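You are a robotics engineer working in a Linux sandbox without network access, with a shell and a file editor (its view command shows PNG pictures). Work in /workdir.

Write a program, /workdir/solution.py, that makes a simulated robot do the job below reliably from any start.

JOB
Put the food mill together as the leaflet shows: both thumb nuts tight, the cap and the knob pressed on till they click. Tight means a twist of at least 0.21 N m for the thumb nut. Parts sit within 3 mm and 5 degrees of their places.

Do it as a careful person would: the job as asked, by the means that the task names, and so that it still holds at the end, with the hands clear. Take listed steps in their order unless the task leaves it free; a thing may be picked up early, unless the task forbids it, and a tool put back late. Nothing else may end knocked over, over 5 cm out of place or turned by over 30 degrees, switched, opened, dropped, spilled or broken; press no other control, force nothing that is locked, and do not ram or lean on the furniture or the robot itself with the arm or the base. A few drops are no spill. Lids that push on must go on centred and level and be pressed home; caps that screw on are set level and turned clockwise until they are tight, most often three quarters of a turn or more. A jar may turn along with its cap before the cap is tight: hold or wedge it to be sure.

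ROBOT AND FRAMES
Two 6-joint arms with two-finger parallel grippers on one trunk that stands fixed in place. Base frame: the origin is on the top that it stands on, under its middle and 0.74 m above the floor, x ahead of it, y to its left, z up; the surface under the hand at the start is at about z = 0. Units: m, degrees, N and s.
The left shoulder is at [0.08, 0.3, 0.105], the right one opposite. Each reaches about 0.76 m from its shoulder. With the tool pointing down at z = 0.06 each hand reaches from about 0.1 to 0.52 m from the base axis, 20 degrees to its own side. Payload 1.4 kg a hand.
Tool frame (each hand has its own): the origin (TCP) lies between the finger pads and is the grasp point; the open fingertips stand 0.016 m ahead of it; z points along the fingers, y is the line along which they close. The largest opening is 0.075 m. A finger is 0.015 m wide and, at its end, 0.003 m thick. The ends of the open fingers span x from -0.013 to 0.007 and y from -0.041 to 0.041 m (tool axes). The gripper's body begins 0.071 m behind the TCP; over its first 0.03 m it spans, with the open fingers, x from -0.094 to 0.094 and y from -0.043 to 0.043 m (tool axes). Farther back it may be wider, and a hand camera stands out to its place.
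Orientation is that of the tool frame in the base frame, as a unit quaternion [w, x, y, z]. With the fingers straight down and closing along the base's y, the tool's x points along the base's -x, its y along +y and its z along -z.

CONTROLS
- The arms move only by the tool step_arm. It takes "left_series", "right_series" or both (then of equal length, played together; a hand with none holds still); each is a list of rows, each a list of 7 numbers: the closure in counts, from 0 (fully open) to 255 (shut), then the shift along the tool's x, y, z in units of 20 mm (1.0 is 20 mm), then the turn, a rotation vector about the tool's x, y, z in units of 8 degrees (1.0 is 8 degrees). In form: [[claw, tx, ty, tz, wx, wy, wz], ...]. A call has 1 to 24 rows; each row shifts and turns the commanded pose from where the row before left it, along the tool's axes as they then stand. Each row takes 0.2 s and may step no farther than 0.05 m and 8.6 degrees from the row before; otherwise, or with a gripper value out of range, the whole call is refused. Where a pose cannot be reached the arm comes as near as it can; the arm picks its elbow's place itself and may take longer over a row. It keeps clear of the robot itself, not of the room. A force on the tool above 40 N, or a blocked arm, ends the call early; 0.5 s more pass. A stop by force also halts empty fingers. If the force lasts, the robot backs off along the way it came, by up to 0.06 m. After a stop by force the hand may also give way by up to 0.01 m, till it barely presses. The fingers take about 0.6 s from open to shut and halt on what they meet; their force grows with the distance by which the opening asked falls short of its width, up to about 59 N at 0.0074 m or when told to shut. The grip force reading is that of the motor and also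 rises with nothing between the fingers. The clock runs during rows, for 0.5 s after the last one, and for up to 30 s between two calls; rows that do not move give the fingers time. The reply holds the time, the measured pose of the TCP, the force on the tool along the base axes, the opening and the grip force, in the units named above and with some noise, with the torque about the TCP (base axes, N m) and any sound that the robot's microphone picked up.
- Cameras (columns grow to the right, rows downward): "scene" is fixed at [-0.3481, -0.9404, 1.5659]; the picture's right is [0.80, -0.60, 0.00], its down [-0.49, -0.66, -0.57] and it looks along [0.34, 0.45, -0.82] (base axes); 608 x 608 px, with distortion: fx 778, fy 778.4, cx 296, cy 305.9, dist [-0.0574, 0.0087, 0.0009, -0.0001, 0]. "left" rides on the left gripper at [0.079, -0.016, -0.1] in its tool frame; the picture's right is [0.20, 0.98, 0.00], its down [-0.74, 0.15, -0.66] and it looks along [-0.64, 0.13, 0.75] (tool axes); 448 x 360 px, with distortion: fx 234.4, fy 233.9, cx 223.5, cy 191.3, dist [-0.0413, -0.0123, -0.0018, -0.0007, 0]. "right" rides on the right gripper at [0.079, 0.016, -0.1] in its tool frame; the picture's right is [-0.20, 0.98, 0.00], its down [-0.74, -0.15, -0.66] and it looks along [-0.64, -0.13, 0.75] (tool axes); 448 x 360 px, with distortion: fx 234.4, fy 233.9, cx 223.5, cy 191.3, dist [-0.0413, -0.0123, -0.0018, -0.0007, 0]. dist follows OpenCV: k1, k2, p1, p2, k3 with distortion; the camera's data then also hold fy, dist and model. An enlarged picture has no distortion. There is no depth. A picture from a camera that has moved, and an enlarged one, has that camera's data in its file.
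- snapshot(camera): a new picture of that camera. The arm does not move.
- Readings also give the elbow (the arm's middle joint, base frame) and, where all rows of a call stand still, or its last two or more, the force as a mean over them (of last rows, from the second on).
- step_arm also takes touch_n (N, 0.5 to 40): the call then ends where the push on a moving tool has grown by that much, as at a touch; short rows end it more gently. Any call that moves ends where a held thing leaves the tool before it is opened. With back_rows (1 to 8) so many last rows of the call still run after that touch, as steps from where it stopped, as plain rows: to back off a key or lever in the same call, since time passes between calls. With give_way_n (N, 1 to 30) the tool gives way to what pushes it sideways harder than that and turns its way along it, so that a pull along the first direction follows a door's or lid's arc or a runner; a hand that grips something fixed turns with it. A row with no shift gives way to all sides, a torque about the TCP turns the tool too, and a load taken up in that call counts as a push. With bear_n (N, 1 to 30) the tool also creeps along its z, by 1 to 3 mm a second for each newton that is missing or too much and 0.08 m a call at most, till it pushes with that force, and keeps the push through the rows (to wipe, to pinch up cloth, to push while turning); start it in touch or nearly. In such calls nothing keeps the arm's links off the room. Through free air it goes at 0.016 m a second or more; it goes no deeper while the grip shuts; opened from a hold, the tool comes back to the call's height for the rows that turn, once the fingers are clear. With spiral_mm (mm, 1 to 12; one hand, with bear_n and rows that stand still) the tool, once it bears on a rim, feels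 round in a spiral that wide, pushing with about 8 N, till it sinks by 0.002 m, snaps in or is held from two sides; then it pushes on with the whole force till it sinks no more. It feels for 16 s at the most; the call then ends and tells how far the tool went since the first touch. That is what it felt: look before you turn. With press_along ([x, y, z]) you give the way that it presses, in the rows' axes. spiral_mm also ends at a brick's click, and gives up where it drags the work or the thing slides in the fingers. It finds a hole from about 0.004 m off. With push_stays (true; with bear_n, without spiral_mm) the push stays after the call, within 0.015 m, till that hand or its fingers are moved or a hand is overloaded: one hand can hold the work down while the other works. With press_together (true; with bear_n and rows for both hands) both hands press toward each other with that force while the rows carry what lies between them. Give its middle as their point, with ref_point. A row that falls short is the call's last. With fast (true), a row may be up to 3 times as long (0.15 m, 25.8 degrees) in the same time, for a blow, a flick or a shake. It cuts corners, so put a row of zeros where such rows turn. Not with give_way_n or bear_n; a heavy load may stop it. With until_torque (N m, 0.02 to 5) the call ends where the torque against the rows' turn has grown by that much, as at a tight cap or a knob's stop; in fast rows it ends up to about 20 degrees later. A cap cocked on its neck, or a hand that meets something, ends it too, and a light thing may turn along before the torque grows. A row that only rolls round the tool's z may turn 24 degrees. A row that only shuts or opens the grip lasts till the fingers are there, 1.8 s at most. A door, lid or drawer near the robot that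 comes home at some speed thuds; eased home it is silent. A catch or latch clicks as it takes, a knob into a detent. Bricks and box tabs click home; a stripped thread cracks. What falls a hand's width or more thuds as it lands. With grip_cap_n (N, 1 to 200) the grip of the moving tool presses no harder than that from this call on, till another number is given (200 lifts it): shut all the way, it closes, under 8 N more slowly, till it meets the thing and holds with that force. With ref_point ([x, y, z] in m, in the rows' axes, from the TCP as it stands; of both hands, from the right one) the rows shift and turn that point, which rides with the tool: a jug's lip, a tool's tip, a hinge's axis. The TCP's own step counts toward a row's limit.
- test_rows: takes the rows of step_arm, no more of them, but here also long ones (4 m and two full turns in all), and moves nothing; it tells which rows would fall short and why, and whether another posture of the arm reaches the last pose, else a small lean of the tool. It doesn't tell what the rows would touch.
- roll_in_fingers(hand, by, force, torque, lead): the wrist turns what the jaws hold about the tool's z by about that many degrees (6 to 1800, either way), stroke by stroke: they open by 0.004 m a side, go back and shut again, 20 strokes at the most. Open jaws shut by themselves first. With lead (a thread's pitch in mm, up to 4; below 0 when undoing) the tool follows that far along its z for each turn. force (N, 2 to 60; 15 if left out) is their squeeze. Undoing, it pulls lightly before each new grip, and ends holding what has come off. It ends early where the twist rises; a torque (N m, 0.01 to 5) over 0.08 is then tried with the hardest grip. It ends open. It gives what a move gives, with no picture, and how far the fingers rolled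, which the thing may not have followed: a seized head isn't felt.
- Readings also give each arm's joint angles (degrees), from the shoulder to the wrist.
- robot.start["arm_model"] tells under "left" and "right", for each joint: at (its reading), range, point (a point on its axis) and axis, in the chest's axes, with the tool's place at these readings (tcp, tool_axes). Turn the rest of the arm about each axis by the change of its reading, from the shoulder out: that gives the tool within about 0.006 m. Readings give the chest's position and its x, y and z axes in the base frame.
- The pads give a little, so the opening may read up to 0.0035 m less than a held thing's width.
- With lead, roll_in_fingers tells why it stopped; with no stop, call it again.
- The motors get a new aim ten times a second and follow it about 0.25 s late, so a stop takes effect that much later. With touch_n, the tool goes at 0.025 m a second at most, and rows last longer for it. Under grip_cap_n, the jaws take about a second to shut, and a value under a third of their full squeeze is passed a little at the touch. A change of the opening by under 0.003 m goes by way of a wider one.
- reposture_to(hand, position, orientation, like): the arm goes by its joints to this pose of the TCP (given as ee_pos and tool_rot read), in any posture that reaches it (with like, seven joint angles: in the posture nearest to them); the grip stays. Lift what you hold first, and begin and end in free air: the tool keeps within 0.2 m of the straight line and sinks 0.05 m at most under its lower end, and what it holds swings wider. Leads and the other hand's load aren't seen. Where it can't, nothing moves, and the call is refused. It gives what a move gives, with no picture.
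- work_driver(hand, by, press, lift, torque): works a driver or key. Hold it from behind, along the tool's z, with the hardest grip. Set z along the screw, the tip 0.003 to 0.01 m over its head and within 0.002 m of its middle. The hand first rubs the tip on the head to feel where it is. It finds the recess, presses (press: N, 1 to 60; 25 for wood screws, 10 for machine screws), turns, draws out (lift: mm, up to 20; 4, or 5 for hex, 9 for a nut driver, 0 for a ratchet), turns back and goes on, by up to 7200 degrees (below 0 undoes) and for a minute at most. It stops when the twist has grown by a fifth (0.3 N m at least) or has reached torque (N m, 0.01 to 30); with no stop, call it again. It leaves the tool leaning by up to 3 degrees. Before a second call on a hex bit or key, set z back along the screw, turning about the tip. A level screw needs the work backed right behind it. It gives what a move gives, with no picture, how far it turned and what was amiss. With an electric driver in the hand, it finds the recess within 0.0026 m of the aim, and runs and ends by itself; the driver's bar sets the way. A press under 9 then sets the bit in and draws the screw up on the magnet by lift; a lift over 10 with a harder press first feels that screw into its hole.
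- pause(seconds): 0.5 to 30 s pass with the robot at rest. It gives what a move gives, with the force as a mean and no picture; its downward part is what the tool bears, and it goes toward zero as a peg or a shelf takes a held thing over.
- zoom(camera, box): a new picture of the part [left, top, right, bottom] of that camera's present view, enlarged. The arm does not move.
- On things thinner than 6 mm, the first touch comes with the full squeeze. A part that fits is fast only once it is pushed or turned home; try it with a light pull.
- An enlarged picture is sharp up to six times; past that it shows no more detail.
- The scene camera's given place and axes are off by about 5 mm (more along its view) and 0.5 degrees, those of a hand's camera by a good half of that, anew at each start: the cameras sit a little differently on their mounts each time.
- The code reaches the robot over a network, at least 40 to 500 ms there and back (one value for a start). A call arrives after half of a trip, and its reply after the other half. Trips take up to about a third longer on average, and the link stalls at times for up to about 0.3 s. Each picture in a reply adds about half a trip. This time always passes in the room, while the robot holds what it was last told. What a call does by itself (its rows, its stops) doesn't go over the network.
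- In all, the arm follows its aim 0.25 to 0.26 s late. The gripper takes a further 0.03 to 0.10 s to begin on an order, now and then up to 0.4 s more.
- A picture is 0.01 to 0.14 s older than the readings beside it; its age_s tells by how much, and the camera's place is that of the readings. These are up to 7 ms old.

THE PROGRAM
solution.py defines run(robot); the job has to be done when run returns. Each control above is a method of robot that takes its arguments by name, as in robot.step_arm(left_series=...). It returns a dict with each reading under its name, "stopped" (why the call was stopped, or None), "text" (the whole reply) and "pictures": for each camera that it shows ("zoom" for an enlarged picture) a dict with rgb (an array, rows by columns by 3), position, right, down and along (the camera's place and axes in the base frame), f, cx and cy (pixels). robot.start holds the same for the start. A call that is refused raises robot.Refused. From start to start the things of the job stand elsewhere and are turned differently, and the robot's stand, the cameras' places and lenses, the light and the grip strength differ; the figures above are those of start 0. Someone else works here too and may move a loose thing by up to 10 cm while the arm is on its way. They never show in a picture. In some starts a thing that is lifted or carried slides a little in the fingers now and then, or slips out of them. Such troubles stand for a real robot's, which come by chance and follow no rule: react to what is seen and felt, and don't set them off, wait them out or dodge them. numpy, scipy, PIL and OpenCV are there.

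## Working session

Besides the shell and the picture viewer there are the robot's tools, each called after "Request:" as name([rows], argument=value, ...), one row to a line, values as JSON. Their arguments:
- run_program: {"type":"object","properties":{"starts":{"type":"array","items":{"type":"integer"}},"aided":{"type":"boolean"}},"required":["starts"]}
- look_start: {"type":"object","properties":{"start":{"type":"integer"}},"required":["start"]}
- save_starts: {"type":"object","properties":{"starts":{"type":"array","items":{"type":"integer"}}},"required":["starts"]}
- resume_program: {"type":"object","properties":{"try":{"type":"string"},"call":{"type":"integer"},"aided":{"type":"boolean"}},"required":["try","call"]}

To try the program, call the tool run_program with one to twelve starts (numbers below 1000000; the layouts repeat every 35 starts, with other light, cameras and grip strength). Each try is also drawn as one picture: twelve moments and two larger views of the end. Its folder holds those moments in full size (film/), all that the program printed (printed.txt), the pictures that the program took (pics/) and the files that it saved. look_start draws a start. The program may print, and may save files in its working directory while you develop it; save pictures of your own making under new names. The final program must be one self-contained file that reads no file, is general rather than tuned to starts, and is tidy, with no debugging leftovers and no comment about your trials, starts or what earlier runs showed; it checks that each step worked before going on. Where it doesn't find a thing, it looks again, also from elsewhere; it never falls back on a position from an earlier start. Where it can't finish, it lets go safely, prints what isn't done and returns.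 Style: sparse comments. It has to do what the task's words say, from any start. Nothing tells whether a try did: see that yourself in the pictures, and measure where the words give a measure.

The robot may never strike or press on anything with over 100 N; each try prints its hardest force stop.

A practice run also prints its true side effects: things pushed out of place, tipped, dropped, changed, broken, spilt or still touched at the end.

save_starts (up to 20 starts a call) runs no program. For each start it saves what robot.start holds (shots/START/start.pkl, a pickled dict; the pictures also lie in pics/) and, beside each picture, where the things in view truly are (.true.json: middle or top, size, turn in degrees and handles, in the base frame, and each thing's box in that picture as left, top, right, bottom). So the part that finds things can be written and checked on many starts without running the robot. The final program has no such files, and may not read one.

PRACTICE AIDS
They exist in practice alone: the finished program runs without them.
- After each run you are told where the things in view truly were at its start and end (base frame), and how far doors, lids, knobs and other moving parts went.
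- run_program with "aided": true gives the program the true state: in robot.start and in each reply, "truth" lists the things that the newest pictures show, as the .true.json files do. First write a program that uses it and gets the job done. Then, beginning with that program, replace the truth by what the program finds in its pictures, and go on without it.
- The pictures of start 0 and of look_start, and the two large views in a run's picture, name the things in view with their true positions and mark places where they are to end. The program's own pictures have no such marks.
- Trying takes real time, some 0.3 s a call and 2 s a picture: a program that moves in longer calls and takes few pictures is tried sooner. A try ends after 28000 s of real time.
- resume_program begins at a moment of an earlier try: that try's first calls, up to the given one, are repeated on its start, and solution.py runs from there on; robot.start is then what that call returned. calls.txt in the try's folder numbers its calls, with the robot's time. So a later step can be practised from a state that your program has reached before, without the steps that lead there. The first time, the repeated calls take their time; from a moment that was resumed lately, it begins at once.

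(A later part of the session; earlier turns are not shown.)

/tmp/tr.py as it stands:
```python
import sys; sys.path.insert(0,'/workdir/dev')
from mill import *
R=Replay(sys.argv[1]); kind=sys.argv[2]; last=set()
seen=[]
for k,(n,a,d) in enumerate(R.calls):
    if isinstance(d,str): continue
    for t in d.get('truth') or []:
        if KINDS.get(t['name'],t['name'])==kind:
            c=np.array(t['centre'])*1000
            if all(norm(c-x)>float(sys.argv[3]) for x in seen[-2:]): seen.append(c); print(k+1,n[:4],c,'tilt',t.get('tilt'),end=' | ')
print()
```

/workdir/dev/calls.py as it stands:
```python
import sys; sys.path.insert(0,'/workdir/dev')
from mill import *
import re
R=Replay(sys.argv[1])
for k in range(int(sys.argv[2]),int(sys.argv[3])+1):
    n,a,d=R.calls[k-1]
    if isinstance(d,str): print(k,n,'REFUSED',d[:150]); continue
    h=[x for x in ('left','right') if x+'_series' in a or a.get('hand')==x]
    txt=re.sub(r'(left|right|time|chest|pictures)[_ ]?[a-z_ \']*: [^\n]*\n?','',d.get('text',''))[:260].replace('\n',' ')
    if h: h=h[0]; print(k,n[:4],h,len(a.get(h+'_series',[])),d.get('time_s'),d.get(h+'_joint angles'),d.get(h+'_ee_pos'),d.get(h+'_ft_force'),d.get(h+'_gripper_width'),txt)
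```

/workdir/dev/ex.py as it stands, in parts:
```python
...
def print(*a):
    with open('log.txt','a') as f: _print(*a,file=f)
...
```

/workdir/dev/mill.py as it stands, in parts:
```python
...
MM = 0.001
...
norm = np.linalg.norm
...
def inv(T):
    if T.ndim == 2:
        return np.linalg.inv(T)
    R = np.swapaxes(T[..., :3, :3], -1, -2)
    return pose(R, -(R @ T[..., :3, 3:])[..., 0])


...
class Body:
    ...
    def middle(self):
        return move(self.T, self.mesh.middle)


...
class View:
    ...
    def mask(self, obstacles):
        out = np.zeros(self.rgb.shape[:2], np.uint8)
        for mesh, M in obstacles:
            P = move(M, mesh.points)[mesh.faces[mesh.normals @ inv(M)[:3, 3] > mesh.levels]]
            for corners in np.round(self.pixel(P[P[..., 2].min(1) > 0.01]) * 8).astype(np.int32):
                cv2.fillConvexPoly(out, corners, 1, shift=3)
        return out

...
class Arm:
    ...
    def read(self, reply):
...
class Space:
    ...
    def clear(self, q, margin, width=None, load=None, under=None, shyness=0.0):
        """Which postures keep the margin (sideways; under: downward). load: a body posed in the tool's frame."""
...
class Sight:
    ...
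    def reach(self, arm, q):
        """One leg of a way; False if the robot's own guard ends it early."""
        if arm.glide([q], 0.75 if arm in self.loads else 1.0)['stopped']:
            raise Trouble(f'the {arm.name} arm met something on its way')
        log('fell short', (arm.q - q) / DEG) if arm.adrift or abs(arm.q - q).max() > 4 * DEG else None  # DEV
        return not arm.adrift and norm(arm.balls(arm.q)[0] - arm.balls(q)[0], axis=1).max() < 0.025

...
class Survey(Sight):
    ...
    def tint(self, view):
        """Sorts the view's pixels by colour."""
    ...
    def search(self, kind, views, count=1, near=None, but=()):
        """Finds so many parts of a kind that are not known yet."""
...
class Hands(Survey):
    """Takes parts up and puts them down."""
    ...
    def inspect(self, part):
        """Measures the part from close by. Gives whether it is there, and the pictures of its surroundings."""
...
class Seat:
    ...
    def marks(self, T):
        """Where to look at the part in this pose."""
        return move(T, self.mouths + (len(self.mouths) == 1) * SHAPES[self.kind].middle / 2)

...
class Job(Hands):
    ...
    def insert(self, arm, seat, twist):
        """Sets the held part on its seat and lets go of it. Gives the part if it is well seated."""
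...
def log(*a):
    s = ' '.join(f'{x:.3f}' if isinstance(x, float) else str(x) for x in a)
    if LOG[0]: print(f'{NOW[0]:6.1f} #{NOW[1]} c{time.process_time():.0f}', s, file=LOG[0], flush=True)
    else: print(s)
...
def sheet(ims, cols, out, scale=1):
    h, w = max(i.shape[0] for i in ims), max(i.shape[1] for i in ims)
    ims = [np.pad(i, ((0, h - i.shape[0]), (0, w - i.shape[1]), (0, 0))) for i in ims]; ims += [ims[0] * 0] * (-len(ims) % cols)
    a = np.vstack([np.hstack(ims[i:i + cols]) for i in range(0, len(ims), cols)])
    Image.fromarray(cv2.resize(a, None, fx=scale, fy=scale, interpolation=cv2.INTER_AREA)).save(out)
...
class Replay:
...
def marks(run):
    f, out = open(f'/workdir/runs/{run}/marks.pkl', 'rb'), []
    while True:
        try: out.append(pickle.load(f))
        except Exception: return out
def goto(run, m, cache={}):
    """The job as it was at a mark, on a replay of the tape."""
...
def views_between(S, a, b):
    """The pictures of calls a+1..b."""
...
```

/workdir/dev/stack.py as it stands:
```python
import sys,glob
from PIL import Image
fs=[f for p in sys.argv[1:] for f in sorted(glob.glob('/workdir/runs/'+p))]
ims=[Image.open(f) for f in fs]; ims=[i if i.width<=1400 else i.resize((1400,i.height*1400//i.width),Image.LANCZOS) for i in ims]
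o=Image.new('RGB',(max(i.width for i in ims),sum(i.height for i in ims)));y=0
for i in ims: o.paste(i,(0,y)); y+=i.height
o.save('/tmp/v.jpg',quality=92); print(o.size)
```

```bash
cd /workdir; cat src/50_space.py; sed -n 1,117p src/80_grips.py
```

```text
# ---------------------------------------------------------------- free space

CELL, CORNER, GRID = 2 * MM, np.array([-0.4, -1.0]), (600, 1000)
FROM_CELL = np.array([[0, CELL, CORNER[0]], [CELL, 0, CORNER[1]], [0, 0, 1]])     # (column, row) to (x, y)
GROWTHS = np.array([0, 2, 4, 6, 10, 14, 20]) * MM


def cells(P):
    i = np.clip(((P[..., 0] - CORNER[0]) / CELL + 0.5).astype(np.int32), 0, GRID[0] - 1)
    return i * GRID[1] + np.clip(((P[..., 1] - CORNER[1]) / CELL + 0.5).astype(np.int32), 0, GRID[1] - 1)


def places():
    return CORNER + CELL * np.moveaxis(np.indices(GRID), 0, -1)


def stamp(heights, bodies):
    heights = heights.astype(np.float32)
    for body in bodies:
        P = move(body.T, body.mesh.dots(1.5 * MM))
        np.maximum.at(heights.ravel(), cells(P), P[:, 2].astype(np.float32))
    return cv2.morphologyEx(heights, cv2.MORPH_CLOSE, np.ones((3, 3)))


class Space:
    """What an arm has to keep clear of: a height map of the room, and the robot itself."""

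    def __init__(self, heights, arm, other, posture=None):
        self.arm, self.heights, posture = arm, heights, other.q if posture is None else posture
        self.rods = [(a, b, r + 0.025) for a, b, r in other.limbs(posture)]
        self.rods += [(c, c + MM * UP, r + 0.025) for c, r in zip(*other.balls(posture))]
        self.rods += [(np.multiply(a, MM), np.multiply(b, MM), max(r, 42) * MM) for a, b, r in MAST]
        self.rods.append(other.pedestal())
        layers, grown = [], np.round(heights * 1e4).astype(np.int16)
        for k in range(round(GROWTHS[-1] / CELL) + 1):
            if np.isclose(k * CELL, GROWTHS).any():
                layers.append(grown.ravel())
            grown = cv2.dilate(grown, cv2.getStructuringElement(cv2.MORPH_CROSS if k % 2 else cv2.MORPH_RECT, (3, 3)))
        self.layers = np.concatenate(layers)

    def over(self, T, dots, margin):
        """Per pose: the least height of the dots over all that lies within the margin of them."""
        layer = np.searchsorted(GROWTHS, np.broadcast_to(margin, len(T)) + 1e-6) - 1
        out, dots = np.zeros(len(T)), np.c_[dots, np.ones(len(dots))].T.astype(np.float32)
        for k in range(0, len(T), 200):
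            P = np.swapaxes(T[k:k + 200, :3].astype(np.float32) @ dots, 1, 2)
            below = self.layers[cells(P) + (layer[k:k + 200] * self.heights.size)[:, None]]
            out[k:k + 200] = (P[..., 2] - below * np.float32(1e-4)).min(1)
        return out

    def from_robot(self, q, width=None, load=()):
        """Per posture: how far hand, forearm and load stay from the rest of the robot."""
        arm, as_read, width = self.arm, q - self.arm.offset, self.arm.width if width is None else width
        P, radii = arm.balls(as_read, width)
        gaps = [(to_segment(P, a[..., None, :], b[..., None, :]) - radii - r).min(1)
                for a, b, r in arm.limbs(as_read)[:3] + [arm.pedestal()]]
        limbs, P = arm.limbs(q), arm.balls(q, width)[0]
        if len(load):
            dots = move(arm.tool(q), load)
            gaps += [(to_segment(dots, a[:, None], b[:, None]) - r - 0.005).min(1) for a, b, r in limbs[:3]]
            P, radii = np.hstack([P, dots]), np.r_[radii, np.full(len(load), 0.01)]
        links = [(a + t * (b - a), r) for a, b, r in limbs[2:] for t in (0.25, 0.6, 1)]
        P, radii = np.hstack([P, np.stack([c for c, _ in links], 1)]), np.r_[radii, [r for _, r in links]]
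        gaps += [(to_segment(P, a, b) - radii - r).min(1) - 0.01 for a, b, r in self.rods]
        return np.min(gaps, axis=0)

    def clear(self, q, margin, width=None, load=None, under=None, shyness=0.0):
        """Which postures keep the margin (sideways; under: downward). load: a body posed in the tool's frame."""
        arm = self.arm
        margin = np.broadcast_to(margin, len(q))
        under = margin if under is None else np.broadcast_to(under, len(q))
        ok = arm.leeway(q) > 0.3
        tests = [(4, arm.hand(width).dots(9 * MM)), (3, LINKS[3].dots(20 * MM))]
        if load is not None:
            tests.append((4, move(load.T, load.mesh.dots(7 * MM))))
        for frame, dots in tests:
            k = np.flatnonzero(ok)
            ok[k] = self.over(arm.chain(q[k])[frame], dots, margin[k]) > under[k]
        k = np.flatnonzero(ok)
        dots = () if load is None else move(load.T, load.mesh.dots(40 * MM))
        ok[k] = self.from_robot(q[k], width, dots) > np.minimum(shyness, 2 * margin[k])
        return ok

    def sees(self, eyes, point, spare):
        """Which eyes have a free line to within this distance of the point."""
        ways = eyes - point
        reach = np.linspace(spare, norm(ways, axis=1), 60).T
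        P = point + unit(ways)[:, None] * reach[..., None]
        return (P[..., 2] > self.layers[cells(P) + 2 * self.heights.size] * 1e-4).all(1)

    def route(self, goal, load=None, shyness=0.0):
        """Joint angles to pass through on a free way to the goal, or None. The margin grows with the distance from both ends."""
        arm, start, growth = self.arm, self.arm.q, 0.22
        ends = arm.balls(np.array([start, goal]))[0]

        def passable(q):
            away = norm(arm.balls(q)[0][:, None] - ends, axis=-1).max(-1).min(-1)
            margin = np.minimum(growth * away, 0.02)
            return (away < 0.012) | self.clear(q, margin, load=load, under=0.7 * margin - 2 * MM, shyness=shyness)

        def free(a, b):
            q = np.linspace(a, b, int(abs(b - a).max() / (1.5 * DEG)) + 5)[1:-1]
            return passable(q[2::5]).all() and passable(q).all()

        def length(*stops):
            return norm(np.diff(stops, axis=0) * [1, 1, 1, 0.6, 0.6, 0.4], axis=1).sum()

        def extend(tree, via):
            for way in tree[:1] + sorted(tree[1:], key=lambda way: length(way[-1], via))[:2]:
                if free(way[-1], via):
                    tree.append(way + [via])
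                    return tree[-1]

        if free(start, goal):
            return [goal]
        tools = arm.tool(np.array([start, goal]))
        tools = np.vstack([each(rise(np.array([0.03, 0.06, 0.1])), tools), tools @ rise(-0.05)])
        raised = arm.lean(tools, tools[:, :3, 3], 40)[0]
        vias, outs, ins = raised[~np.isnan(raised).any(1)], [[start]], [[goal]]
        if not self.clear(start[None], 0.0, load=load)[0]:
            outs += [[start, via] for via in raised[::2] if self.clear(via[None], 0.004, load=load)[0]][:1]
        for effort, scatter in enumerate((0.25, 0.5, 1, 1, 1.6) * 2):
            for via in sorted(vias[passable(vias)], key=lambda via: length(start, via, goal))[:30]:
                out, into = extend(outs, via), extend(ins, via)
                if out and into:
                    way = out + into[-2::-1]
                    for k in range(len(way) - 2, 0, -1):
                        if free(way[k - 1], way[k + 1]):
                            del way[k]
                    return way[1:]
            vias = start + rng.choice([0, 0, 0.25, 0.5, 0.75, 1, 1], (70, 1)) * (goal - start)
            vias += scatter * DEG * rng.normal([0, -14, -14, 0, 0, 0], [10, 16, 14, 16, 10, 20], vias.shape)
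            twigs = np.array([way[-1] for way in min(outs, ins, key=len)])
            if effort % 2:
                vias[::2] = rng.choice(twigs, 35) + rng.normal(0, 7 * DEG, (35, 6))
            vias, growth = np.clip(vias, LOW + arm.offset + 2 * DEG, HIGH + arm.offset - 2 * DEG), 0.22 if effort < 4 else 0.13
        return None


def postures(arm, count=90000):
    """Random postures to look from, with the camera's pose for each."""
    q = rng.uniform([-125, -60, 50, -25, -35, -108], [125, 50, 150, 60, 35, 108], (count, 6)) * DEG
    q[:, 3] = np.pi - q[:, 1] - q[:, 2] - q[:, 3]
    q = q[arm.leeway(q) > 5]
    tools = arm.tool(q)
    keep = (tools[:, 2, 3] > 0.05) & (tools[:, 2, 3] < 0.36)
    return q[keep], (tools[keep] @ arm.lens).astype(np.float32)


# ---------------------------------------------------------------- ways to hold the parts

class Grip:
    """A family of grasps (tool poses in the part's frame). Lengths are given in mm and angles in degrees.

    steep: the largest pitch at which the part can be set on its seat. hinge: the part's axis to tip it about.
    """

    def __init__(self, kind, width, opening, frames, pitches, aheads, steep=90, hinge=1, askew=False):
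        self.kind, self.width, self.opening, self.hinge, self.askew = kind, width * MM, opening * MM, hinge, askew
        self.narrow = self.width + (7 + 3 * askew) * MM       # the least opening that goes round the part
        pitch, ahead = (np.tile(a.ravel(), len(frames)) for a in np.meshgrid(pitches, aheads))
        grasps = np.repeat(frames, len(pitch) // len(frames), 0) @ DOWN @ turn(1, pitch * DEG) @ rise(-ahead * MM)
        grasps = grasps @ shift([4 * MM * askew, 0, 0])
        hand, near = gripper(opening, 1).dots(6 * MM), cKDTree(SHAPES[kind].dots(3 * MM))
        free = near.query(move(grasps, hand), distance_upper_bound=0.01)[0].min(1) > 2 * MM
        self.grasps, pitch = grasps[free], abs(pitch[free])
        self.costs = np.minimum(pitch, 180 - pitch) / 40 + (ahead[free] - min(aheads)) / 8 + 8 * askew * abs(self.grasps[:, 2, 1])
        self.seat_costs = np.where(pitch <= steep, 2 * pitch / steep, np.inf)

    def holds(self, width):
        return max(self.width - 5 * MM, 1.1 * MM) < width < self.width + (3.5 + 7 * self.askew) * MM

    def only(self, chosen):
        few = copy.copy(self)
        few.grasps = self.grasps[chosen]
        return few


def axial(*heights):
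    return rise(np.multiply(heights, MM))


def on_rim(radius, height, slope, bearings):
    at = shift([0, radius * MM, height * MM]) @ turn(0, -slope * DEG)
    return each(turn(2, bearings), each(at, HALVES) @ shift([-3 * MM, 0, 0]))


def along(xs, height, rolls=(0,)):
    return each(shift([[x * MM, 0, height * MM] for x in xs]), each(turn(0, np.multiply(rolls, DEG)), HALVES))


def askew(height):
    return axial(height) @ turn(0, np.array([-25, -13, 0, 13, 25]) * DEG)


def reversible(turns, length):
    return np.vstack([turns, each(rise(length * MM) @ turn(0, np.pi), turns)])


ROUND, HALVES, QUARTERS = (turn(2, degrees(0, 360, step)) for step in (15, 180, 90))
ALL_WAYS = np.r_[-180:180:7.5]
UNROUND = {'hopper': HALVES, 'paddle': HALVES, 'bridge': reversible(HALVES, 10), 'crank': ROUND[:1]}
SYMMETRIES = {**dict.fromkeys(SHAPES, ROUND), 'tube': reversible(ROUND, 95), 'bush': reversible(ROUND, 27), **UNROUND}
GRIPS = {kind: Grip(kind, *rest) for kind, *rest in [
    ('tube', 21.7, 38, axial(62, 76), np.r_[-90:91:7.5], [4]),
    ('bowl', 4, 26, on_rim(65.3, 36.5, 21.5, 0), np.r_[-40:41:8], [8]),
    ('hopper', 2.5, 26, on_rim(74.2, 50.2, 32.5, degrees(-52, 53, 13)), np.r_[-40:41:8], [8]),
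    ('sieve', 12.2, 28, axial(11), np.r_[-45:46:7.5], [9.5, 12]),
    ('paddle', 12.8, 28, each(axial(50), ROUND[:12]), np.r_[-75:76:7.5], [4]),
    ('bush', 23.8, 38, axial(15), np.r_[-90:91:7.5], [4, 7, 10]),
    ('bridge', 27.7, 44, along([0, -25, 25], 5), np.r_[-35:36:5], [5, 8, 13]),
    ('nut', 29.8, 44, axial(11), np.r_[ALL_WAYS, -4, 4, -11, 11], [7, 9.5, 12], 11),
    ('crank', 24.2, 38, along([28], 5.5), np.r_[-35:36:5], [6, 9, 12.5]),
    ('knob', 29.8, 44, axial(27), ALL_WAYS, [4, 8], 53),
    ('cap', 21.8, 36, axial(8), ALL_WAYS, [8, 10, 12.5], 53)]}
# Grips that only serve to set a part down again: out of a tight spot, or right side up.
MAKESHIFTS = [
    Grip('bush', 23.8, 42, askew(15), ALL_WAYS, [8, 13, 18], askew=True),
    Grip('nut', 29.8, 44, askew(11), ALL_WAYS, [11, 14], askew=True),
    Grip('knob', 29.8, 46, askew(27), ALL_WAYS, [8, 13], askew=True),
    Grip('cap', 21.8, 37, askew(9), ALL_WAYS, [12, 14.5], askew=True),
    Grip('sieve', 2.7, 20, shift([37 * MM, 0, 1.35 * MM]) @ turn(1, np.pi / 2) @ QUARTERS[1::2], np.r_[-45:46:9], [7]),
    Grip('bridge', 10, 28, along([-25, 25], 5, [-90, 90]), np.r_[-30:31:10], [6], hinge=0),
    Grip('crank', 10.9, 28, along([28], 5.5, [-90, 90]), np.r_[-30:31:10], [7], hinge=0),
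    Grip('crank', 24.2, 38, along([28], 5.5, [180]), np.r_[-40:41:10], [7, 11], hinge=0)]
# From how far tipped a part that is let go falls onto its base (degrees).
RIGHTING = dict(tube=0, bowl=0, hopper=0, sieve=60, paddle=0, bush=20, bridge=52, nut=20, crank=50, knob=15, cap=24)


def equivalents(part):
    T = part.T
    if part.kind not in UNROUND and abs(T[2, 2]) < 0.99:
        T = T @ turn(2, np.arctan2(T[2, 1], T[2, 0]))
    return each(T, SYMMETRIES[part.kind])


def rate(space, grip, poses, travel=0.012, most_lean=6, wary=None):
    """Per pose of a part and grasp: how awkward it is to hold it there and raise it; inf where that cannot be done."""
    arm, bridge = space.arm, grip.kind == 'bridge'
    tools, pivots = each(poses, grip.grasps), np.repeat(poses, len(grip.grasps), 0)
    q, costs, k = np.zeros((len(tools), 6)), np.zeros(len(tools)), np.flatnonzero(tools[:, 2, 2] < -0.4)
    q[k] = arm.solve(tools[k])
    k = k[arm.leeway(q[k]) > 1]
    gaps = space.from_robot(q[k], grip.opening)
    costs[k] = 60 * np.maximum(0.04 - gaps, 0) + 400 * np.maximum(0.012 - gaps, 0)
    k, hand = k[gaps > MM], arm.hand(grip.opening).dots(9 * MM)
    k = k[space.over(tools[k], arm.hand(grip.narrow).dots(9 * MM), 2 * MM) > MM]
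    for stop, most, weight in ((rise(travel + 3 * MM) @ tools, most_lean, 0.5), (tools @ rise(-0.02), 12, 0),
                               (tools @ rise(-0.045), 20, 0)):
        about = pivots[k, :3, 3] + travel * UP if weight else stop[k, :3, 3]
        there, leans = arm.lean(stop[k], about, most, pivots[k, :3, 0] if weight and bridge else None)
        ok = np.isfinite(leans)
        ok[ok] = space.clear(there[ok], 2 * MM, grip.narrow, under=MM)
        k = k[ok]
        costs[k] += weight * leans[ok] + 2 / (2 + arm.leeway(there[ok]))
    costs[k] += 8 / (2 + arm.leeway(q[k])) + abs(q[k, 4:]) @ [0.8, 0.3]
    costs[k] += 25 * np.maximum(norm(tools[k, :2, 3] - arm.base[:2], axis=1) - 0.45, 0)
    for margin, penalty in ((2, 2.5), (4, 1.2), (6, 0.6), (10, 0.3)):
        costs[k] += penalty * (space.over(tools[k], hand, margin * MM) < MM)
    if wary:
        costs[k] += 100 * np.maximum(-wary.over(tools[k], hand, 4 * MM), 0)
    out = np.full(len(tools), np.inf)
    out[k] = costs[k]
    return out.reshape(len(poses), -1)
```

```bash
cd /workdir; python dev/calls.py 021_start50 113 129 | cut -c1-300; W=150 dev/lg.sh 021_start50 "=== step 8" "  held\|slid\|measure\|line up\|stack" | head -12;  python /tmp/tr.py 021_start50 nut 6 | cut -c1-900; sed -n '/def go/,/def outlooks/p' src/60_sight.py
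```

```text
113 step right 2 237.0 [14.8, -18.6, 0.0, 145.6, 63.3, 99.0, 25.8] [0.1444, -0.2852, 0.0254] [-1.0, 1.3, 2.9] 0.0297 
114 step right 6 238.9 [16.2, -19.2, 0.0, 141.2, 68.6, 99.1, 26.9] [0.1477, -0.2814, 0.0453] [2.2, 0.0, 0.3] 0.0291 
115 step right 7 240.8 [19.4, -19.0, 0.0, 133.5, 76.2, 98.9, 30.0] [0.1555, -0.2708, 0.0774] [-0.6, -1.0, -1.4] 0.0291 
116 test right 24 None None None None None 
117 test right 24 None None None None None 
118 test right 24 None None None None None 
119 test right 24 None None None None None every row is in reach
120 step right 11 244.9 [26.7, -41.3, 0.0, 116.5, 87.2, 103.4, 36.5] [0.1612, -0.2636, 0.183] [0.8, -1.0, -0.9] 0.0291 right hand out of reach, approached as far as the arm can: row 10 (row 10: joint 4 at its end (1 is at the shoulder); short by 0.006 m and 1.0 degrees) 
121 repo right 0 245.9 [26.6, -41.1, 0.0, 116.5, 87.2, 103.3, 36.3] [0.1617, -0.2637, 0.1825] [-0.3, 1.0, 0.0] 0.0291 
122 test right 24 None None None None None every row is in reach
123 step right 10 248.6 [14.2, -21.4, 0.0, 140.3, 71.4, 99.0, 25.6] [0.1444, -0.286, 0.0549] [-0.7, 0.6, 0.9] 0.0291 
124 step right 8 250.7 [14.5, -19.5, 0.0, 144.8, 64.7, 98.9, 25.7] [0.1447, -0.2851, 0.0304] [0.3, -0.5, 2.0] 0.0291 
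125 step right 2 251.7 [14.5, -19.1, 0.0, 145.6, 63.6, 98.9, 25.7] [0.1439, -0.2853, 0.0267] [-0.4, 0.3, 3.3] 0.0291 
126 step right 2 252.7 [14.6, -19.0, 0.0, 145.6, 63.6, 98.9, 25.7] [0.1439, -0.2853, 0.0265] [0.5, -0.5, 6.1] 0.0291 
127 step right 2 253.6 [14.4, -18.7, 0.0, 145.5, 63.5, 98.9, 25.7] [0.1441, -0.2855, 0.0264] [0.3, -0.3, 7.7] 0.0291 
128 step right 3 254.8 [14.4, -18.6, 0.0, 145.4, 63.7, 98.9, 25.7] [0.1438, -0.2858, 0.0269] [-0.8, 0.0, 1.3] 0.0291 
129 step right 2 256.0 [14.4, -18.6, 0.0, 145.4, 63.7, 98.9, 25.7] [0.1439, -0.2858, 0.0269] [0.1, -0.4, 0.0] 0.0436 
 999.7 #613 === step 8 nut
1024.4 #626 inspect nut 0.19 [0.14 -0.30 0.02] [1.40 -11.20 13.04] 89.92
1042.8 #637 searched nut look_around 6 []
1056.7 #647 inspect nut 0.27 [0.14 -0.30 0.02] [1.06 -10.30 13.73] 89.77
1077.0 #664 scan nut [0.33 -0.21 0.12] 0.22 [0.14 -0.28 0.01 ] 0.89 [0.34 -0.27 0.13] 0.30 [0.22 -0.39 0.03] 0.07 0.89
1077.0 #664 searched nut look_closely 13 []
1118.9 #675 inspect nut 0.34 [0.14 -0.29 0.01] [-2.89 -10.01 8.30] 90.37
1204.6 #720 searched nut look_around 33 []
1232.8 #731 inspect nut 0.24 [0.14 -0.30 0.02] [0.95 -10.94 15.00] 91.29
1262.9 #752 scan nut [0.14 -0.29 0.01] 0.85 [0.14 -0.29 0.01 ] 0.76 [0.14 -0.28 0.01] 0.63 [0.14 -0.28 0.00] 0.52 0.85
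1262.9 #752 searched nut look_closely 40 []
1303.1 #763 inspect nut 0.70 [0.14 -0.29 0.01] [2.39 1.60 1.33 ] 1.41
1 step [ 264. -735.    9.] tilt 0 | 1 step [ 146. -290.    9.] tilt 0 | 114 step [ 150. -287.   28.] tilt 3 | 115 step [ 264. -735.    9.] tilt 0 | 115 step [ 157. -277.   60.] tilt 4 | 120 step [ 169. -268.  165.] tilt 29 | 121 repo [ 264. -735.    9.] tilt 0 | 123 step [ 146. -291.   38.] tilt 3 | 124 step [ 147. -290.   13.] tilt 3 | 125 step [ 264. -735.    9.] tilt 0 | 
    def go(self, arm, goal, space=None):
        """Takes a free way to this posture; False if there is none."""
        load, space = self.loads.get(arm), space or self.space(arm)
        for shyness in (0.003, 0.012, 0.02, 0.03):
            if abs(arm.q - goal).max() < 1.5 * DEG:
                return True
            arm.anchor()
            way = space.route(goal, load, shyness)
            if way is None:
                return False
            dense = np.vstack([np.linspace(a, b, 24 // len(way) + 1)[1:] for a, b in zip([arm.q] + way, way)])
            if (space.from_robot(dense).min() > 0.035 or arm.allows(dense)) and all(self.reach(arm, q) for q in way):
                return True
        return False

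    def reach(self, arm, q):
        """One leg of a way; False if the robot's own guard ends it early."""
        if arm.glide([q], 0.75 if arm in self.loads else 1.0)['stopped']:
            raise Trouble(f'the {arm.name} arm met something on its way')
        log('fell short', (arm.q - q) / DEG) if arm.adrift or abs(arm.q - q).max() > 4 * DEG else None  # DEV
        return not arm.adrift and norm(arm.balls(arm.q)[0] - arm.balls(q)[0], axis=1).max() < 0.025

    def pool(self, arm):
        if arm not in self.pools:
            self.pools[arm] = postures(arm)
        return self.pools[arm]

    def outlooks(self, arm, space, point, near, far, spare=0.03):
```

```bash
cd /workdir; python dev/stack.py '021_start50/fits/0626*' '021_start50/fits/0647*' '021_start50/fits/0763*' '021_start50/fits/0106*'; python - <<'E'
import sys,glob,re; sys.path.insert(0,'/workdir/dev')
from mill import *
for f in sorted(glob.glob('/workdir/runs/021*')):
    R=Replay(f.split('/')[-1])
    for k,(n,a,d) in enumerate(R.calls):
        if n=='step_arm' and not isinstance(d,str) and 'out of reach' in d['text']:
            h=[x for x in a if 'series' in x][0][:-7]
            print(f[-2:],k+1,len(a[h+'_series']),d[h+'_joint angles'],re.search(r'out of reach[^\n]*',d['text'])[0][48:190])
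E
```

```text
(1344, 1432)
50 120 11 [26.7, -41.3, 0.0, 116.5, 87.2, 103.4, 36.5] row 10 (row 10: joint 4 at its end (1 is at the shoulder); short by 0.006 m and 1.0 degrees)
70 801 8 [-35.1, -43.5, 0.0, 141.1, 68.6, 90.1, -44.1] row 4 (row 4: the arm would meet the robot's body; short by 0.006 m and 2.0 degrees)
```

View /tmp/v.jpg

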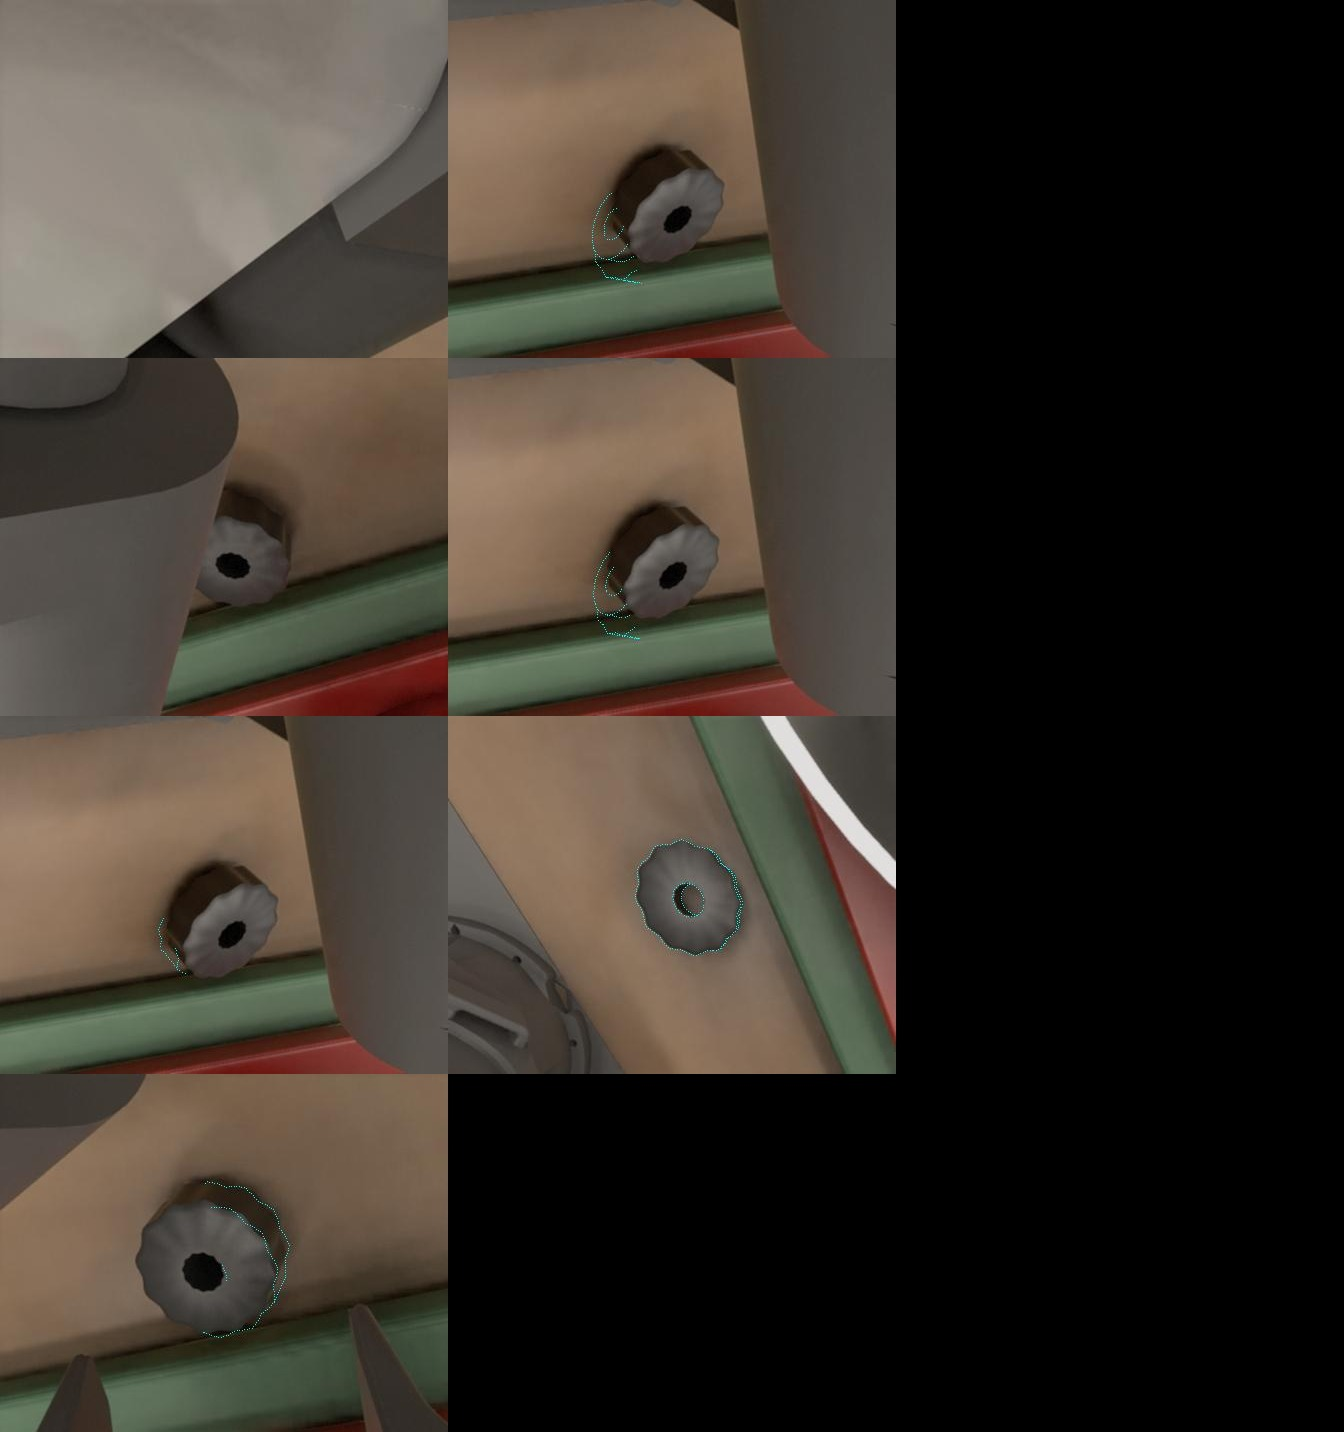

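```bash
cd /workdir; sed -n '1,62p' src/60_sight.py; sed -n '/def outlooks/,/def calibrate_lens/p' src/60_sight.py | head -70; sed -n '1,93p' src/30_vision.py
```

```text
# ---------------------------------------------------------------- looking

def rig_colours(rgb):
    """Masks of the board's green and the foot's red."""
    r, g, b = np.moveaxis(cv2.blur(rgb, (3, 3)).astype(np.float32) + 2, -1, 0)
    return (g > 1.12 * r) & (g > 1.06 * b), (r > 1.45 * g) & (r * b > 1.45 * g * g) & (r > 45)


def overhead(view, image, z, shrink=1):
    """The image laid out on the grid's cells at this height; 0 outside the view."""
    H = view.on_level(z) @ FROM_CELL @ np.diag([shrink, shrink, 1])
    size = GRID[1] // shrink, GRID[0] // shrink
    out = cv2.warpPerspective(image, H, size, flags=cv2.INTER_NEAREST | cv2.WARP_INVERSE_MAP)
    rows, columns = np.arange(size[1], dtype=np.float32), np.arange(size[0], dtype=np.float32)
    depth = np.add.outer(np.float32(H[2, 1]) * rows + np.float32(H[2, 2]), np.float32(H[2, 0]) * columns)
    return out * ((depth > 0.02) & (depth < (0.5 if view.arm else 9)))


class Sight:
    """The cameras, their calibration, and the moves that looking takes."""

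    def __init__(self, robot):
        self.robot, self.arms = robot, []
        self.arms += [Arm(robot, name, self.report) for name in ('left', 'right')]
        self.wholes = {arm: View(robot.start['pictures'][arm.name if arm else 'scene']) for arm in self.arms + [None]}
        self.mast = Body(Mesh(*[rod(*piece) for piece in MAST]), np.eye(4))
        self.scene_fix, self.foot, self.board = np.eye(4), None, None
        self.parts, self.loads, self.pools, self.ceiling = [], {}, {}, 0.115
        near = np.min([norm(places() - arm.base[:2], axis=-1) for arm in self.arms], axis=0) < 0.43
        self.clutter = self.unseen = np.where(near, 0.16, 0.3).astype(np.float32)
        self.slopes, self.squeeze, self.sounds = self.clutter, None, []

    def report(self, reply):
        for arm in self.arms:
            if arm.name + '_ee_pos' in reply:
                arm.read(reply)
        self.sounds += [sound for sound in ('snap', 'click', 'pop') if sound in str(reply.get('heard'))]
        log('HEARD', reply['heard']) if reply.get('heard') else None  # DEV

    def other(self, arm):
        return self.arms[arm is self.arms[0]]

    def standing(self, but=()):
        return [b for b in [self.foot] + self.parts if b is not None and b not in but]

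    def heights(self, but=()):
        """Around a part in a tight spot, the clutter is taken at its lowest likely height."""
        tight = self.squeeze is not None and norm(places() - self.squeeze[:2], axis=-1) < 0.16
        return stamp(np.maximum(np.where(tight, self.slopes, self.clutter), self.ceiling), self.standing(but))

    def space(self, arm, but=()):
        return Space(self.heights(but), arm, self.other(arm))

    def snap(self, arm, box=None):
        """A picture from this arm's camera (None: the scene camera), enlarged if a box is given."""
        name = arm.name if arm else 'scene'
        reply = self.robot.snapshot(camera=name) if box is None else self.robot.zoom(camera=name, box=box)
        self.report(reply)
        view = View(reply['pictures'][name if box is None else 'zoom'])
        view.screens = [self.mast] + [b for a in self.arms for b in a.bodies()[:3 if a is arm else None]]
    def outlooks(self, arm, space, point, near, far, spare=0.03):
        """Free postures whose camera has the point in the open part of its picture."""
        q, cameras = self.pool(arm)
        P = ((point - cameras[:, :3, 3])[:, None] @ cameras[:, :3, :3])[:, 0]
        x, y = P[:, 0] / P[:, 2], P[:, 1] / P[:, 2]
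        good = (P[:, 2] > 0) & (abs(x) < 0.45) & (abs(y + 0.42) < 0.18) & (abs(norm(P, axis=1) - (near + far) / 2) < (far - near) / 2)
        k = rng.permutation(np.flatnonzero(good))[:500]
        k = k[space.clear(q[k], 0.02, load=self.loads.get(arm), shyness=0.006)]
        k = k[space.sees(cameras[k, :3, 3], point, spare)] if spare else k
        return q[k], cameras[k]

    def rise_from_start(self):
        for arm in self.arms:
            T = arm.tool()
            outward = unit((T[:3, 3] - arm.base) * [1, 1, 0])
            arm.straight(rise(0.02) @ T, 0.5)
            arm.straight(shift(0.11 * UP - 0.03 * outward) @ spin(22 * DEG * np.cross(outward, UP), T[:3, 3]) @ T, 0.7)

    def sweep(self, arm, bearings):
        """Pictures from high up, all round the arm's own base."""
        views = []
        for k, bearing in enumerate(bearings):
            way = 1 - 2 * (k % 2)
            q = np.array([-arm.side * bearing, -32 + 6 * way, 108 - 4 * way, 80, 8 * way, -14 * way]) * DEG
            if self.go(arm, q):
                views.append(self.snap(arm))
        return views

    def find_foot(self, views):
        """The pose at which the foot covers most red and its board most green."""
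        red, green, seen = np.zeros((3, GRID[0] // 4, GRID[1] // 4), np.float32)
        for view in views:
            shown = 1 - view.mask(view.obstacles(()))
            for total, mask in zip((green, red, seen), (*rig_colours(view.rgb), 1)):
                total += overhead(view, shown * mask, 0.022, 4)
        red, green, best = red / (seen + 0.5), green / (seen + 0.5), (0.0, None)
        around = (np.moveaxis(np.indices((121, 121)), 0, -1) - 60) * 4 * CELL
        for yaw in degrees(0, 360, 5):
            x, y = np.moveaxis(around @ turn(2, yaw)[:2, :2], -1, 0) / MM
            foot, board = (abs(x) < 124) & (abs(y) < 69), (abs(x) < 408) & (abs(y - 65) < 153)
            rim = (abs(x) < 170) & (abs(y) < 115) & ~foot
            score = (cv2.filter2D(red, -1, (foot / foot.sum() - rim / rim.sum()).astype(np.float32), borderType=0)
                     + cv2.filter2D(green, -1, ((board & ~foot) / board.sum()).astype(np.float32), borderType=0))
            at = np.unravel_index(score.argmax(), score.shape)
            if score[at] > best[0]:
                best = score[at], shift([*(CORNER + 4 * CELL * np.array(at)), 0]) @ turn(2, yaw)
        log('foot', float(best[0]), best[1][:2, 3], rotvec(best[1]) / DEG)  # DEV
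        if best[0] > 0.6:
            self.foot, self.board = Body(FOOT, best[1], 'foot'), Body(BOARD, best[1].copy(), 'board')
        return self.foot is not None

    def calibrate_lens(self, arm, views):


# ---------------------------------------------------------------- fitting shapes to pictures

class Body:
    def __init__(self, mesh, T, kind=None, grip=None):
        self.mesh, self.T, self.kind, self.grip = mesh, T, kind, grip

    @property
    def middle(self):
        return move(self.T, self.mesh.middle)


def camera_pose(picture):
    u, _, v = np.linalg.svd(np.c_[picture['right'], picture['down'], picture['along']])
    return pose(u @ v, picture['position'])


class View:
    """An undistorted picture, its camera's pose T, and the robot's own parts that may stand in the way."""
    known = None

    def __init__(self, picture):
        self.rgb, self.f = np.asarray(picture['rgb']), picture['f']
        self.centre = np.array([picture['cx'], picture['cy']])
        self.K = np.array([[self.f, 0, self.centre[0]], [0, self.f, self.centre[1]], [0, 0, 1]])
        if picture.get('dist') is not None:
            lens = self.K.copy()
            lens[1, 1] = picture['fy']
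            self.rgb = cv2.undistort(self.rgb, lens, np.asarray(picture['dist']), None, self.K)
        self.size = np.array(self.rgb.shape[1::-1])
        self.T = camera_pose(picture)
        self.riders, self.screens, self.arm, self.q, self.maps = [], [], None, None, {}

    def pixel(self, P):
        return self.centre + self.f * P[..., :2] / np.maximum(P[..., 2:], MM)

    def project(self, P):
        return self.pixel(move(inv(self.T), P))

    def shows(self, u, rim=3):
        return ((u > rim) & (u < self.size - 1 - rim)).all(-1)

    def obstacles(self, bodies):
        """Meshes with their poses in the camera's frame."""
        back = inv(self.T)
        return self.riders + [(b.mesh, back @ b.T) for b in self.screens + list(bodies)]

    def mask(self, obstacles):
        out = np.zeros(self.rgb.shape[:2], np.uint8)
        for mesh, M in obstacles:
            P = move(M, mesh.points)[mesh.faces[mesh.normals @ inv(M)[:3, 3] > mesh.levels]]
            for corners in np.round(self.pixel(P[P[..., 2].min(1) > 0.01]) * 8).astype(np.int32):
                cv2.fillConvexPoly(out, corners, 1, shift=3)
        return out

    def on_level(self, z):
        """The homography from (x, y) at this height to pixels."""
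        M = inv(self.T)[:3]
        return self.K @ np.c_[M[:, :2], M[:, 2] * z + M[:, 3]]


def hidden(P, mesh, M, slack):
    """Which of these points, in the camera's frame, lie behind the mesh."""
    out, rays = np.zeros(len(P), bool), unit(P)
    middle = move(M, mesh.middle)
    near = np.flatnonzero(middle @ middle - (rays @ middle) ** 2 < mesh.radius ** 2)
    front = mesh.faces[mesh.normals @ inv(M)[:3, 3] - mesh.levels > 1e-6] if len(near) else []
    if len(front):
        a, b, c = move(M, mesh.points)[front.T]
        sides = np.cross([b, c, a], [c, a, b])
        sides = (sides / (sides[0] * a).sum(1)[:, None]).astype(np.float32)
        a, b, c = sides @ (P[near] - slack * rays[near]).T.astype(np.float32)
        out[near] = ((np.minimum(np.minimum(a, b), c) >= -1e-6) & (a + b + c > 1)).any(0)
    return out


class Outline:
    """Samples along the edges that a body should show in a view."""

    def __init__(self, view, body, others=(), count=240):
        self.view, self.body = view, body
        mesh, M = body.mesh, inv(view.T) @ body.T
        front = (mesh.normals @ inv(M)[:3, 3] > mesh.levels)[mesh.flanks]
        rim = front[:, 0] != front[:, 1]
        shown = np.flatnonzero(rim | (mesh.sharp & front[:, 0]))
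        a, b = move(M, mesh.points)[mesh.edges[shown].T]
        length = np.minimum(norm(view.pixel(a) - view.pixel(b), axis=1), 700) * (np.maximum(a, b)[:, 2] > 0.03)
        ends = np.cumsum(length)
        at = np.arange(1, ends[-1], max(2.5, ends[-1] / (8 * count)))
        k = np.searchsorted(ends, at)
        P = b[k] + ((ends[k] - at) / length[k])[:, None] * (a - b)[k]
        keep = np.flatnonzero((P[:, 2] > 0.03) & view.shows(view.pixel(P)))
```

```bash
cd /workdir; sed -n 62,78p src/60_sight.py; sed -n '/def open_to/,/def go/p' src/60_sight.py;  cat > /tmp/lk.py <<'E'
import sys; sys.path.insert(0,'/workdir/dev')
from mill import *
run='021_start50'
ms=[m for m in marks(run) if m[1]=='inspect' and m[0]>600][:3]
ims=[]
for m in ms:
    S,args=goto(run,m)
    for v in views_between(S,m[0],m[0]+14):
        if not v.zoomed and v.arm:
            im=np.uint8(255*(v.rgb/255)**0.7).copy()
            for k,b in enumerate(v.screens):
                mk=v.mask([(b.mesh,inv(v.T)@b.T)])
                cs,_=cv2.findContours(mk,cv2.RETR_LIST,cv2.CHAIN_APPROX_NONE); cv2.drawContours(im,cs,-1,[(0,255,255),(255,255,0),(255,0,255),(0,255,0)][k%4],1)
            ims.append(im)
sheet(ims[:6],3,'/tmp/v.jpg')
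E
python /tmp/lk.py
```

```text
        view.screens = [self.mast] + [b for a in self.arms for b in a.bodies()[:3 if a is arm else None]]
        if arm:
            view.arm, view.q, view.width = arm, arm.solve(shift(arm.drift) @ view.T @ inv(arm.given_lens)), arm.width
            self.repose(view)
        else:
            view.T = self.scene_fix @ view.T
        keep_view(view)  # DEV
        return view

    def repose(self, view):
        arm = view.arm
        view.T = arm.tool(view.q + arm.offset) @ arm.lens
        view.riders = [(arm.hand(view.width), inv(arm.lens))]

    def open_to(self, camera, point, radius, carrier):
        """How much of the place around the point the robot leaves open to a camera with this pose."""
        P = move(inv(camera), point + radius * SIDES[::8] * [1, 1, 0.6])
    def open_to(self, camera, point, radius, carrier):
        """How much of the place around the point the robot leaves open to a camera with this pose."""
        P = move(inv(camera), point + radius * SIDES[::8] * [1, 1, 0.6])
        screens = [(b.mesh, inv(camera) @ b.T) for a in self.arms if a is not carrier for b in a.bodies()]
        screens += [(carrier.hand(), inv(carrier.lens))] if carrier else []
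        return 1 - np.any([hidden(P, mesh, M, 0) for mesh, M in screens], axis=0).mean()

    def zoom(self, arm, point, radius):
        """An enlarged picture around the point; None if that is out of view."""
        whole = self.wholes[arm]
        camera = arm.tool() @ arm.lens if arm else self.scene_fix @ whole.T
        P = move(inv(camera), point)
        if P[2] < 0.03 or not whole.shows(whole.pixel(P), 8) or self.open_to(camera, point, radius / 2, arm) < 0.15:
            return None
        half = np.clip(whole.f * radius * norm(P) / P[2] ** 2 / whole.size[1], 1 / 12, 0.5) * whole.size
        u = np.clip(whole.pixel(P), half, whole.size - half)
        return self.snap(arm, np.round(np.r_[u - half, u + half]).astype(int).tolist())

    def go(self, arm, goal, space=None):
```

View /tmp/v.jpg

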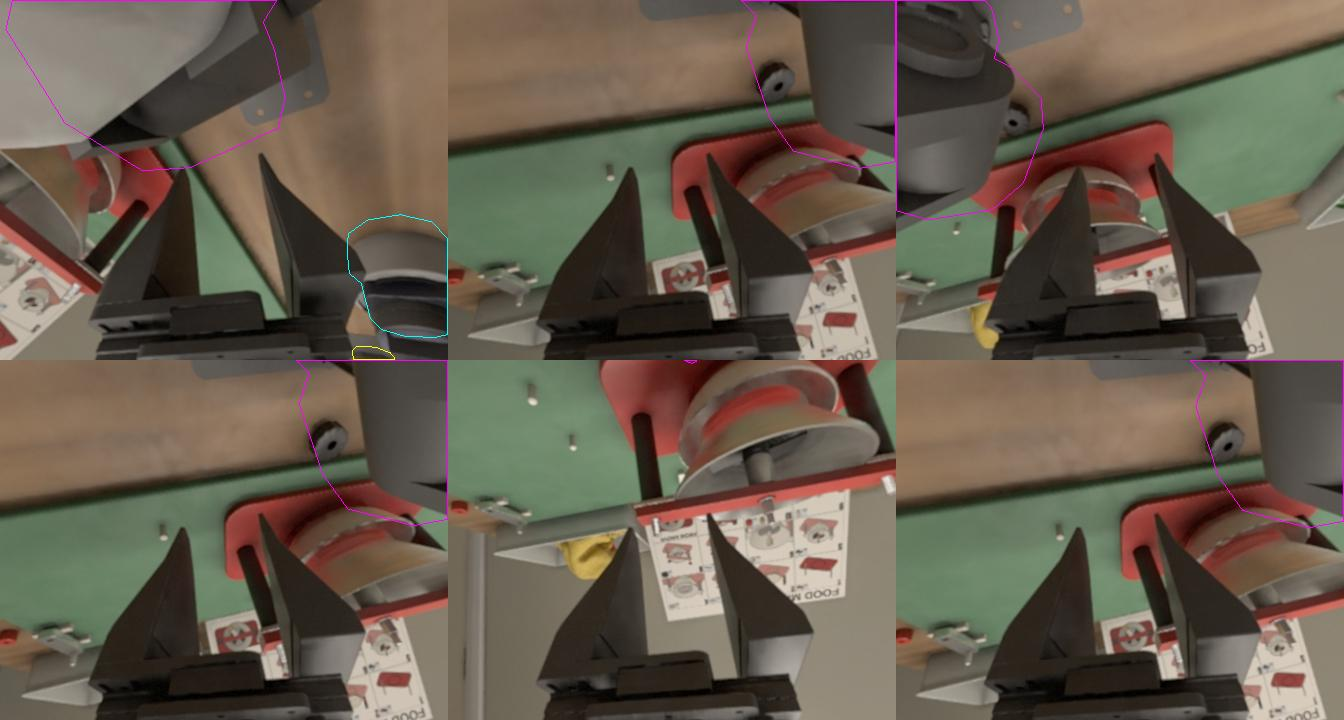

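```bash
cd /workdir; cat > /tmp/gp.py <<'E'
import sys,re; sys.path.insert(0,'/workdir/dev')
from mill import *
import mill
mill.log=lambda *a:None
rows=[]
orig=Hands.set_on_ground
def sog(self,part,views):
    b=part.middle.copy(); orig(self,part,views); rows.append((b-part.middle)/MM)
    self._v=views
Hands.set_on_ground=sog
def close_ups(self,point,radius,count=2,slope=40):
    V=views_between(self,self._a,self._b); V=[self.tint(v) for v in V if v.arm]
    return [v for v in V if not v.zoomed],[v for v in V if v.zoomed]
Hands.close_ups=close_ups
for s in sys.argv[1:]:
    run='021_start'+s; L=open(f'/workdir/runs/{run}/log.txt').read().split('\n')
    for m in marks(run):
        if m[1]!='inspect': continue
        nxt=[(int(l.split('#')[1].split()[0]),l) for l in L if '#' in l and int(l.split('#')[1].split()[0])>m[0] and re.search(r' (inspect|in hand|TROUBLE|pregrasp|at grasp) ',l)][:4]
        if len(nxt)<4 or ' in hand ' not in nxt[3][1] or 'hopper' in nxt[0][1] or 'bowl' in nxt[0][1]: continue
        S,args=goto(run,m); S._a,S._b=m[0],nxt[0][0]; rows.clear()
        try: S.inspect(*args)
        except Exception as e: print(e); continue
        if not rows: continue
        f=lambda l:[float(x) for x in re.search(r'\[([^\]]*)\]',l)[1].split()]
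        dz=f(nxt[3][1])[2]; pg=f(nxt[1][1]); ag=f(nxt[2][1])[2]
        arm=nxt[1][1]
        print(s,args[0].kind,round(rows[0][2],2),dz,ag,round(float(min(norm((args[0].middle-a.base)[:2]) for a in S.arms)),3),flush=True)
E
(timeout 570 python /tmp/gp.py 70 46 48 50 52 53 > /tmp/g1 & timeout 570 python /tmp/gp.py 20 21 22 23 24 25 > /tmp/g2; wait); cat /tmp/g1 /tmp/g2 > /tmp/g; python - <<'E'
import numpy as np
R=[l.split() for l in open('/tmp/g') if len(l.split())==6]
X=np.array([[float(x) for x in r[2:]] for r in R]); print(len(X),'mean',X.mean(0),'sd',X.std(0)); print(np.corrcoef(X.T).round(2))
print('slope',np.polyfit(X[:,0],X[:,1],1))
for k in sorted({r[1] for r in R}):
    m=np.array([r[1]==k for r in R]); print(k,m.sum(),X[m].mean(0).round(1),X[m].std(0).round(1),np.corrcoef(X[m,0],X[m,1])[0,1].round(2))
E
```

```text
114 mean [ 0.53824561  0.60078947 -0.1247807   0.27612281] sd [1.72883352 1.49660211 1.2656069  0.10051753]
[[ 1.    0.69  0.48 -0.1 ]
 [ 0.69  1.    0.26 -0.05]
 [ 0.48  0.26  1.    0.13]
 [-0.1  -0.05  0.13  1.  ]]
slope [0.6003275  0.27766583]
bridge 10 [-1.2 -1.3 -0.2  0.4] [1.4 1.8 0.9 0. ] 0.91
bush 14 [1.  0.5 0.9 0.4] [2.2 1.8 1.4 0.1] 0.82
cap 2 [ 1.4  0.9 -0.3  0.1] [0.5 0.2 0.5 0. ] 1.0
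crank 6 [-0.5  0.2 -0.7  0.4] [0.5 1.2 1.1 0.1] 0.91
knob 3 [ 2.9  2.3 -1.1  0.3] [0.9 0.9 0.3 0.1] 0.98
nut 25 [2.  1.2 0.8 0.2] [1.2 1.3 1.3 0.1] 0.5
paddle 17 [ 0.3  1.1 -0.6  0.3] [1.4 1.4 1.  0.1] 0.63
sieve 12 [ 0.6  0.8 -0.7  0.2] [0.9 1.2 0.8 0.1] 0.2
tube 25 [-0.5  0.3 -0.8  0.2] [1.  0.6 0.7 0. ] 0.68
```

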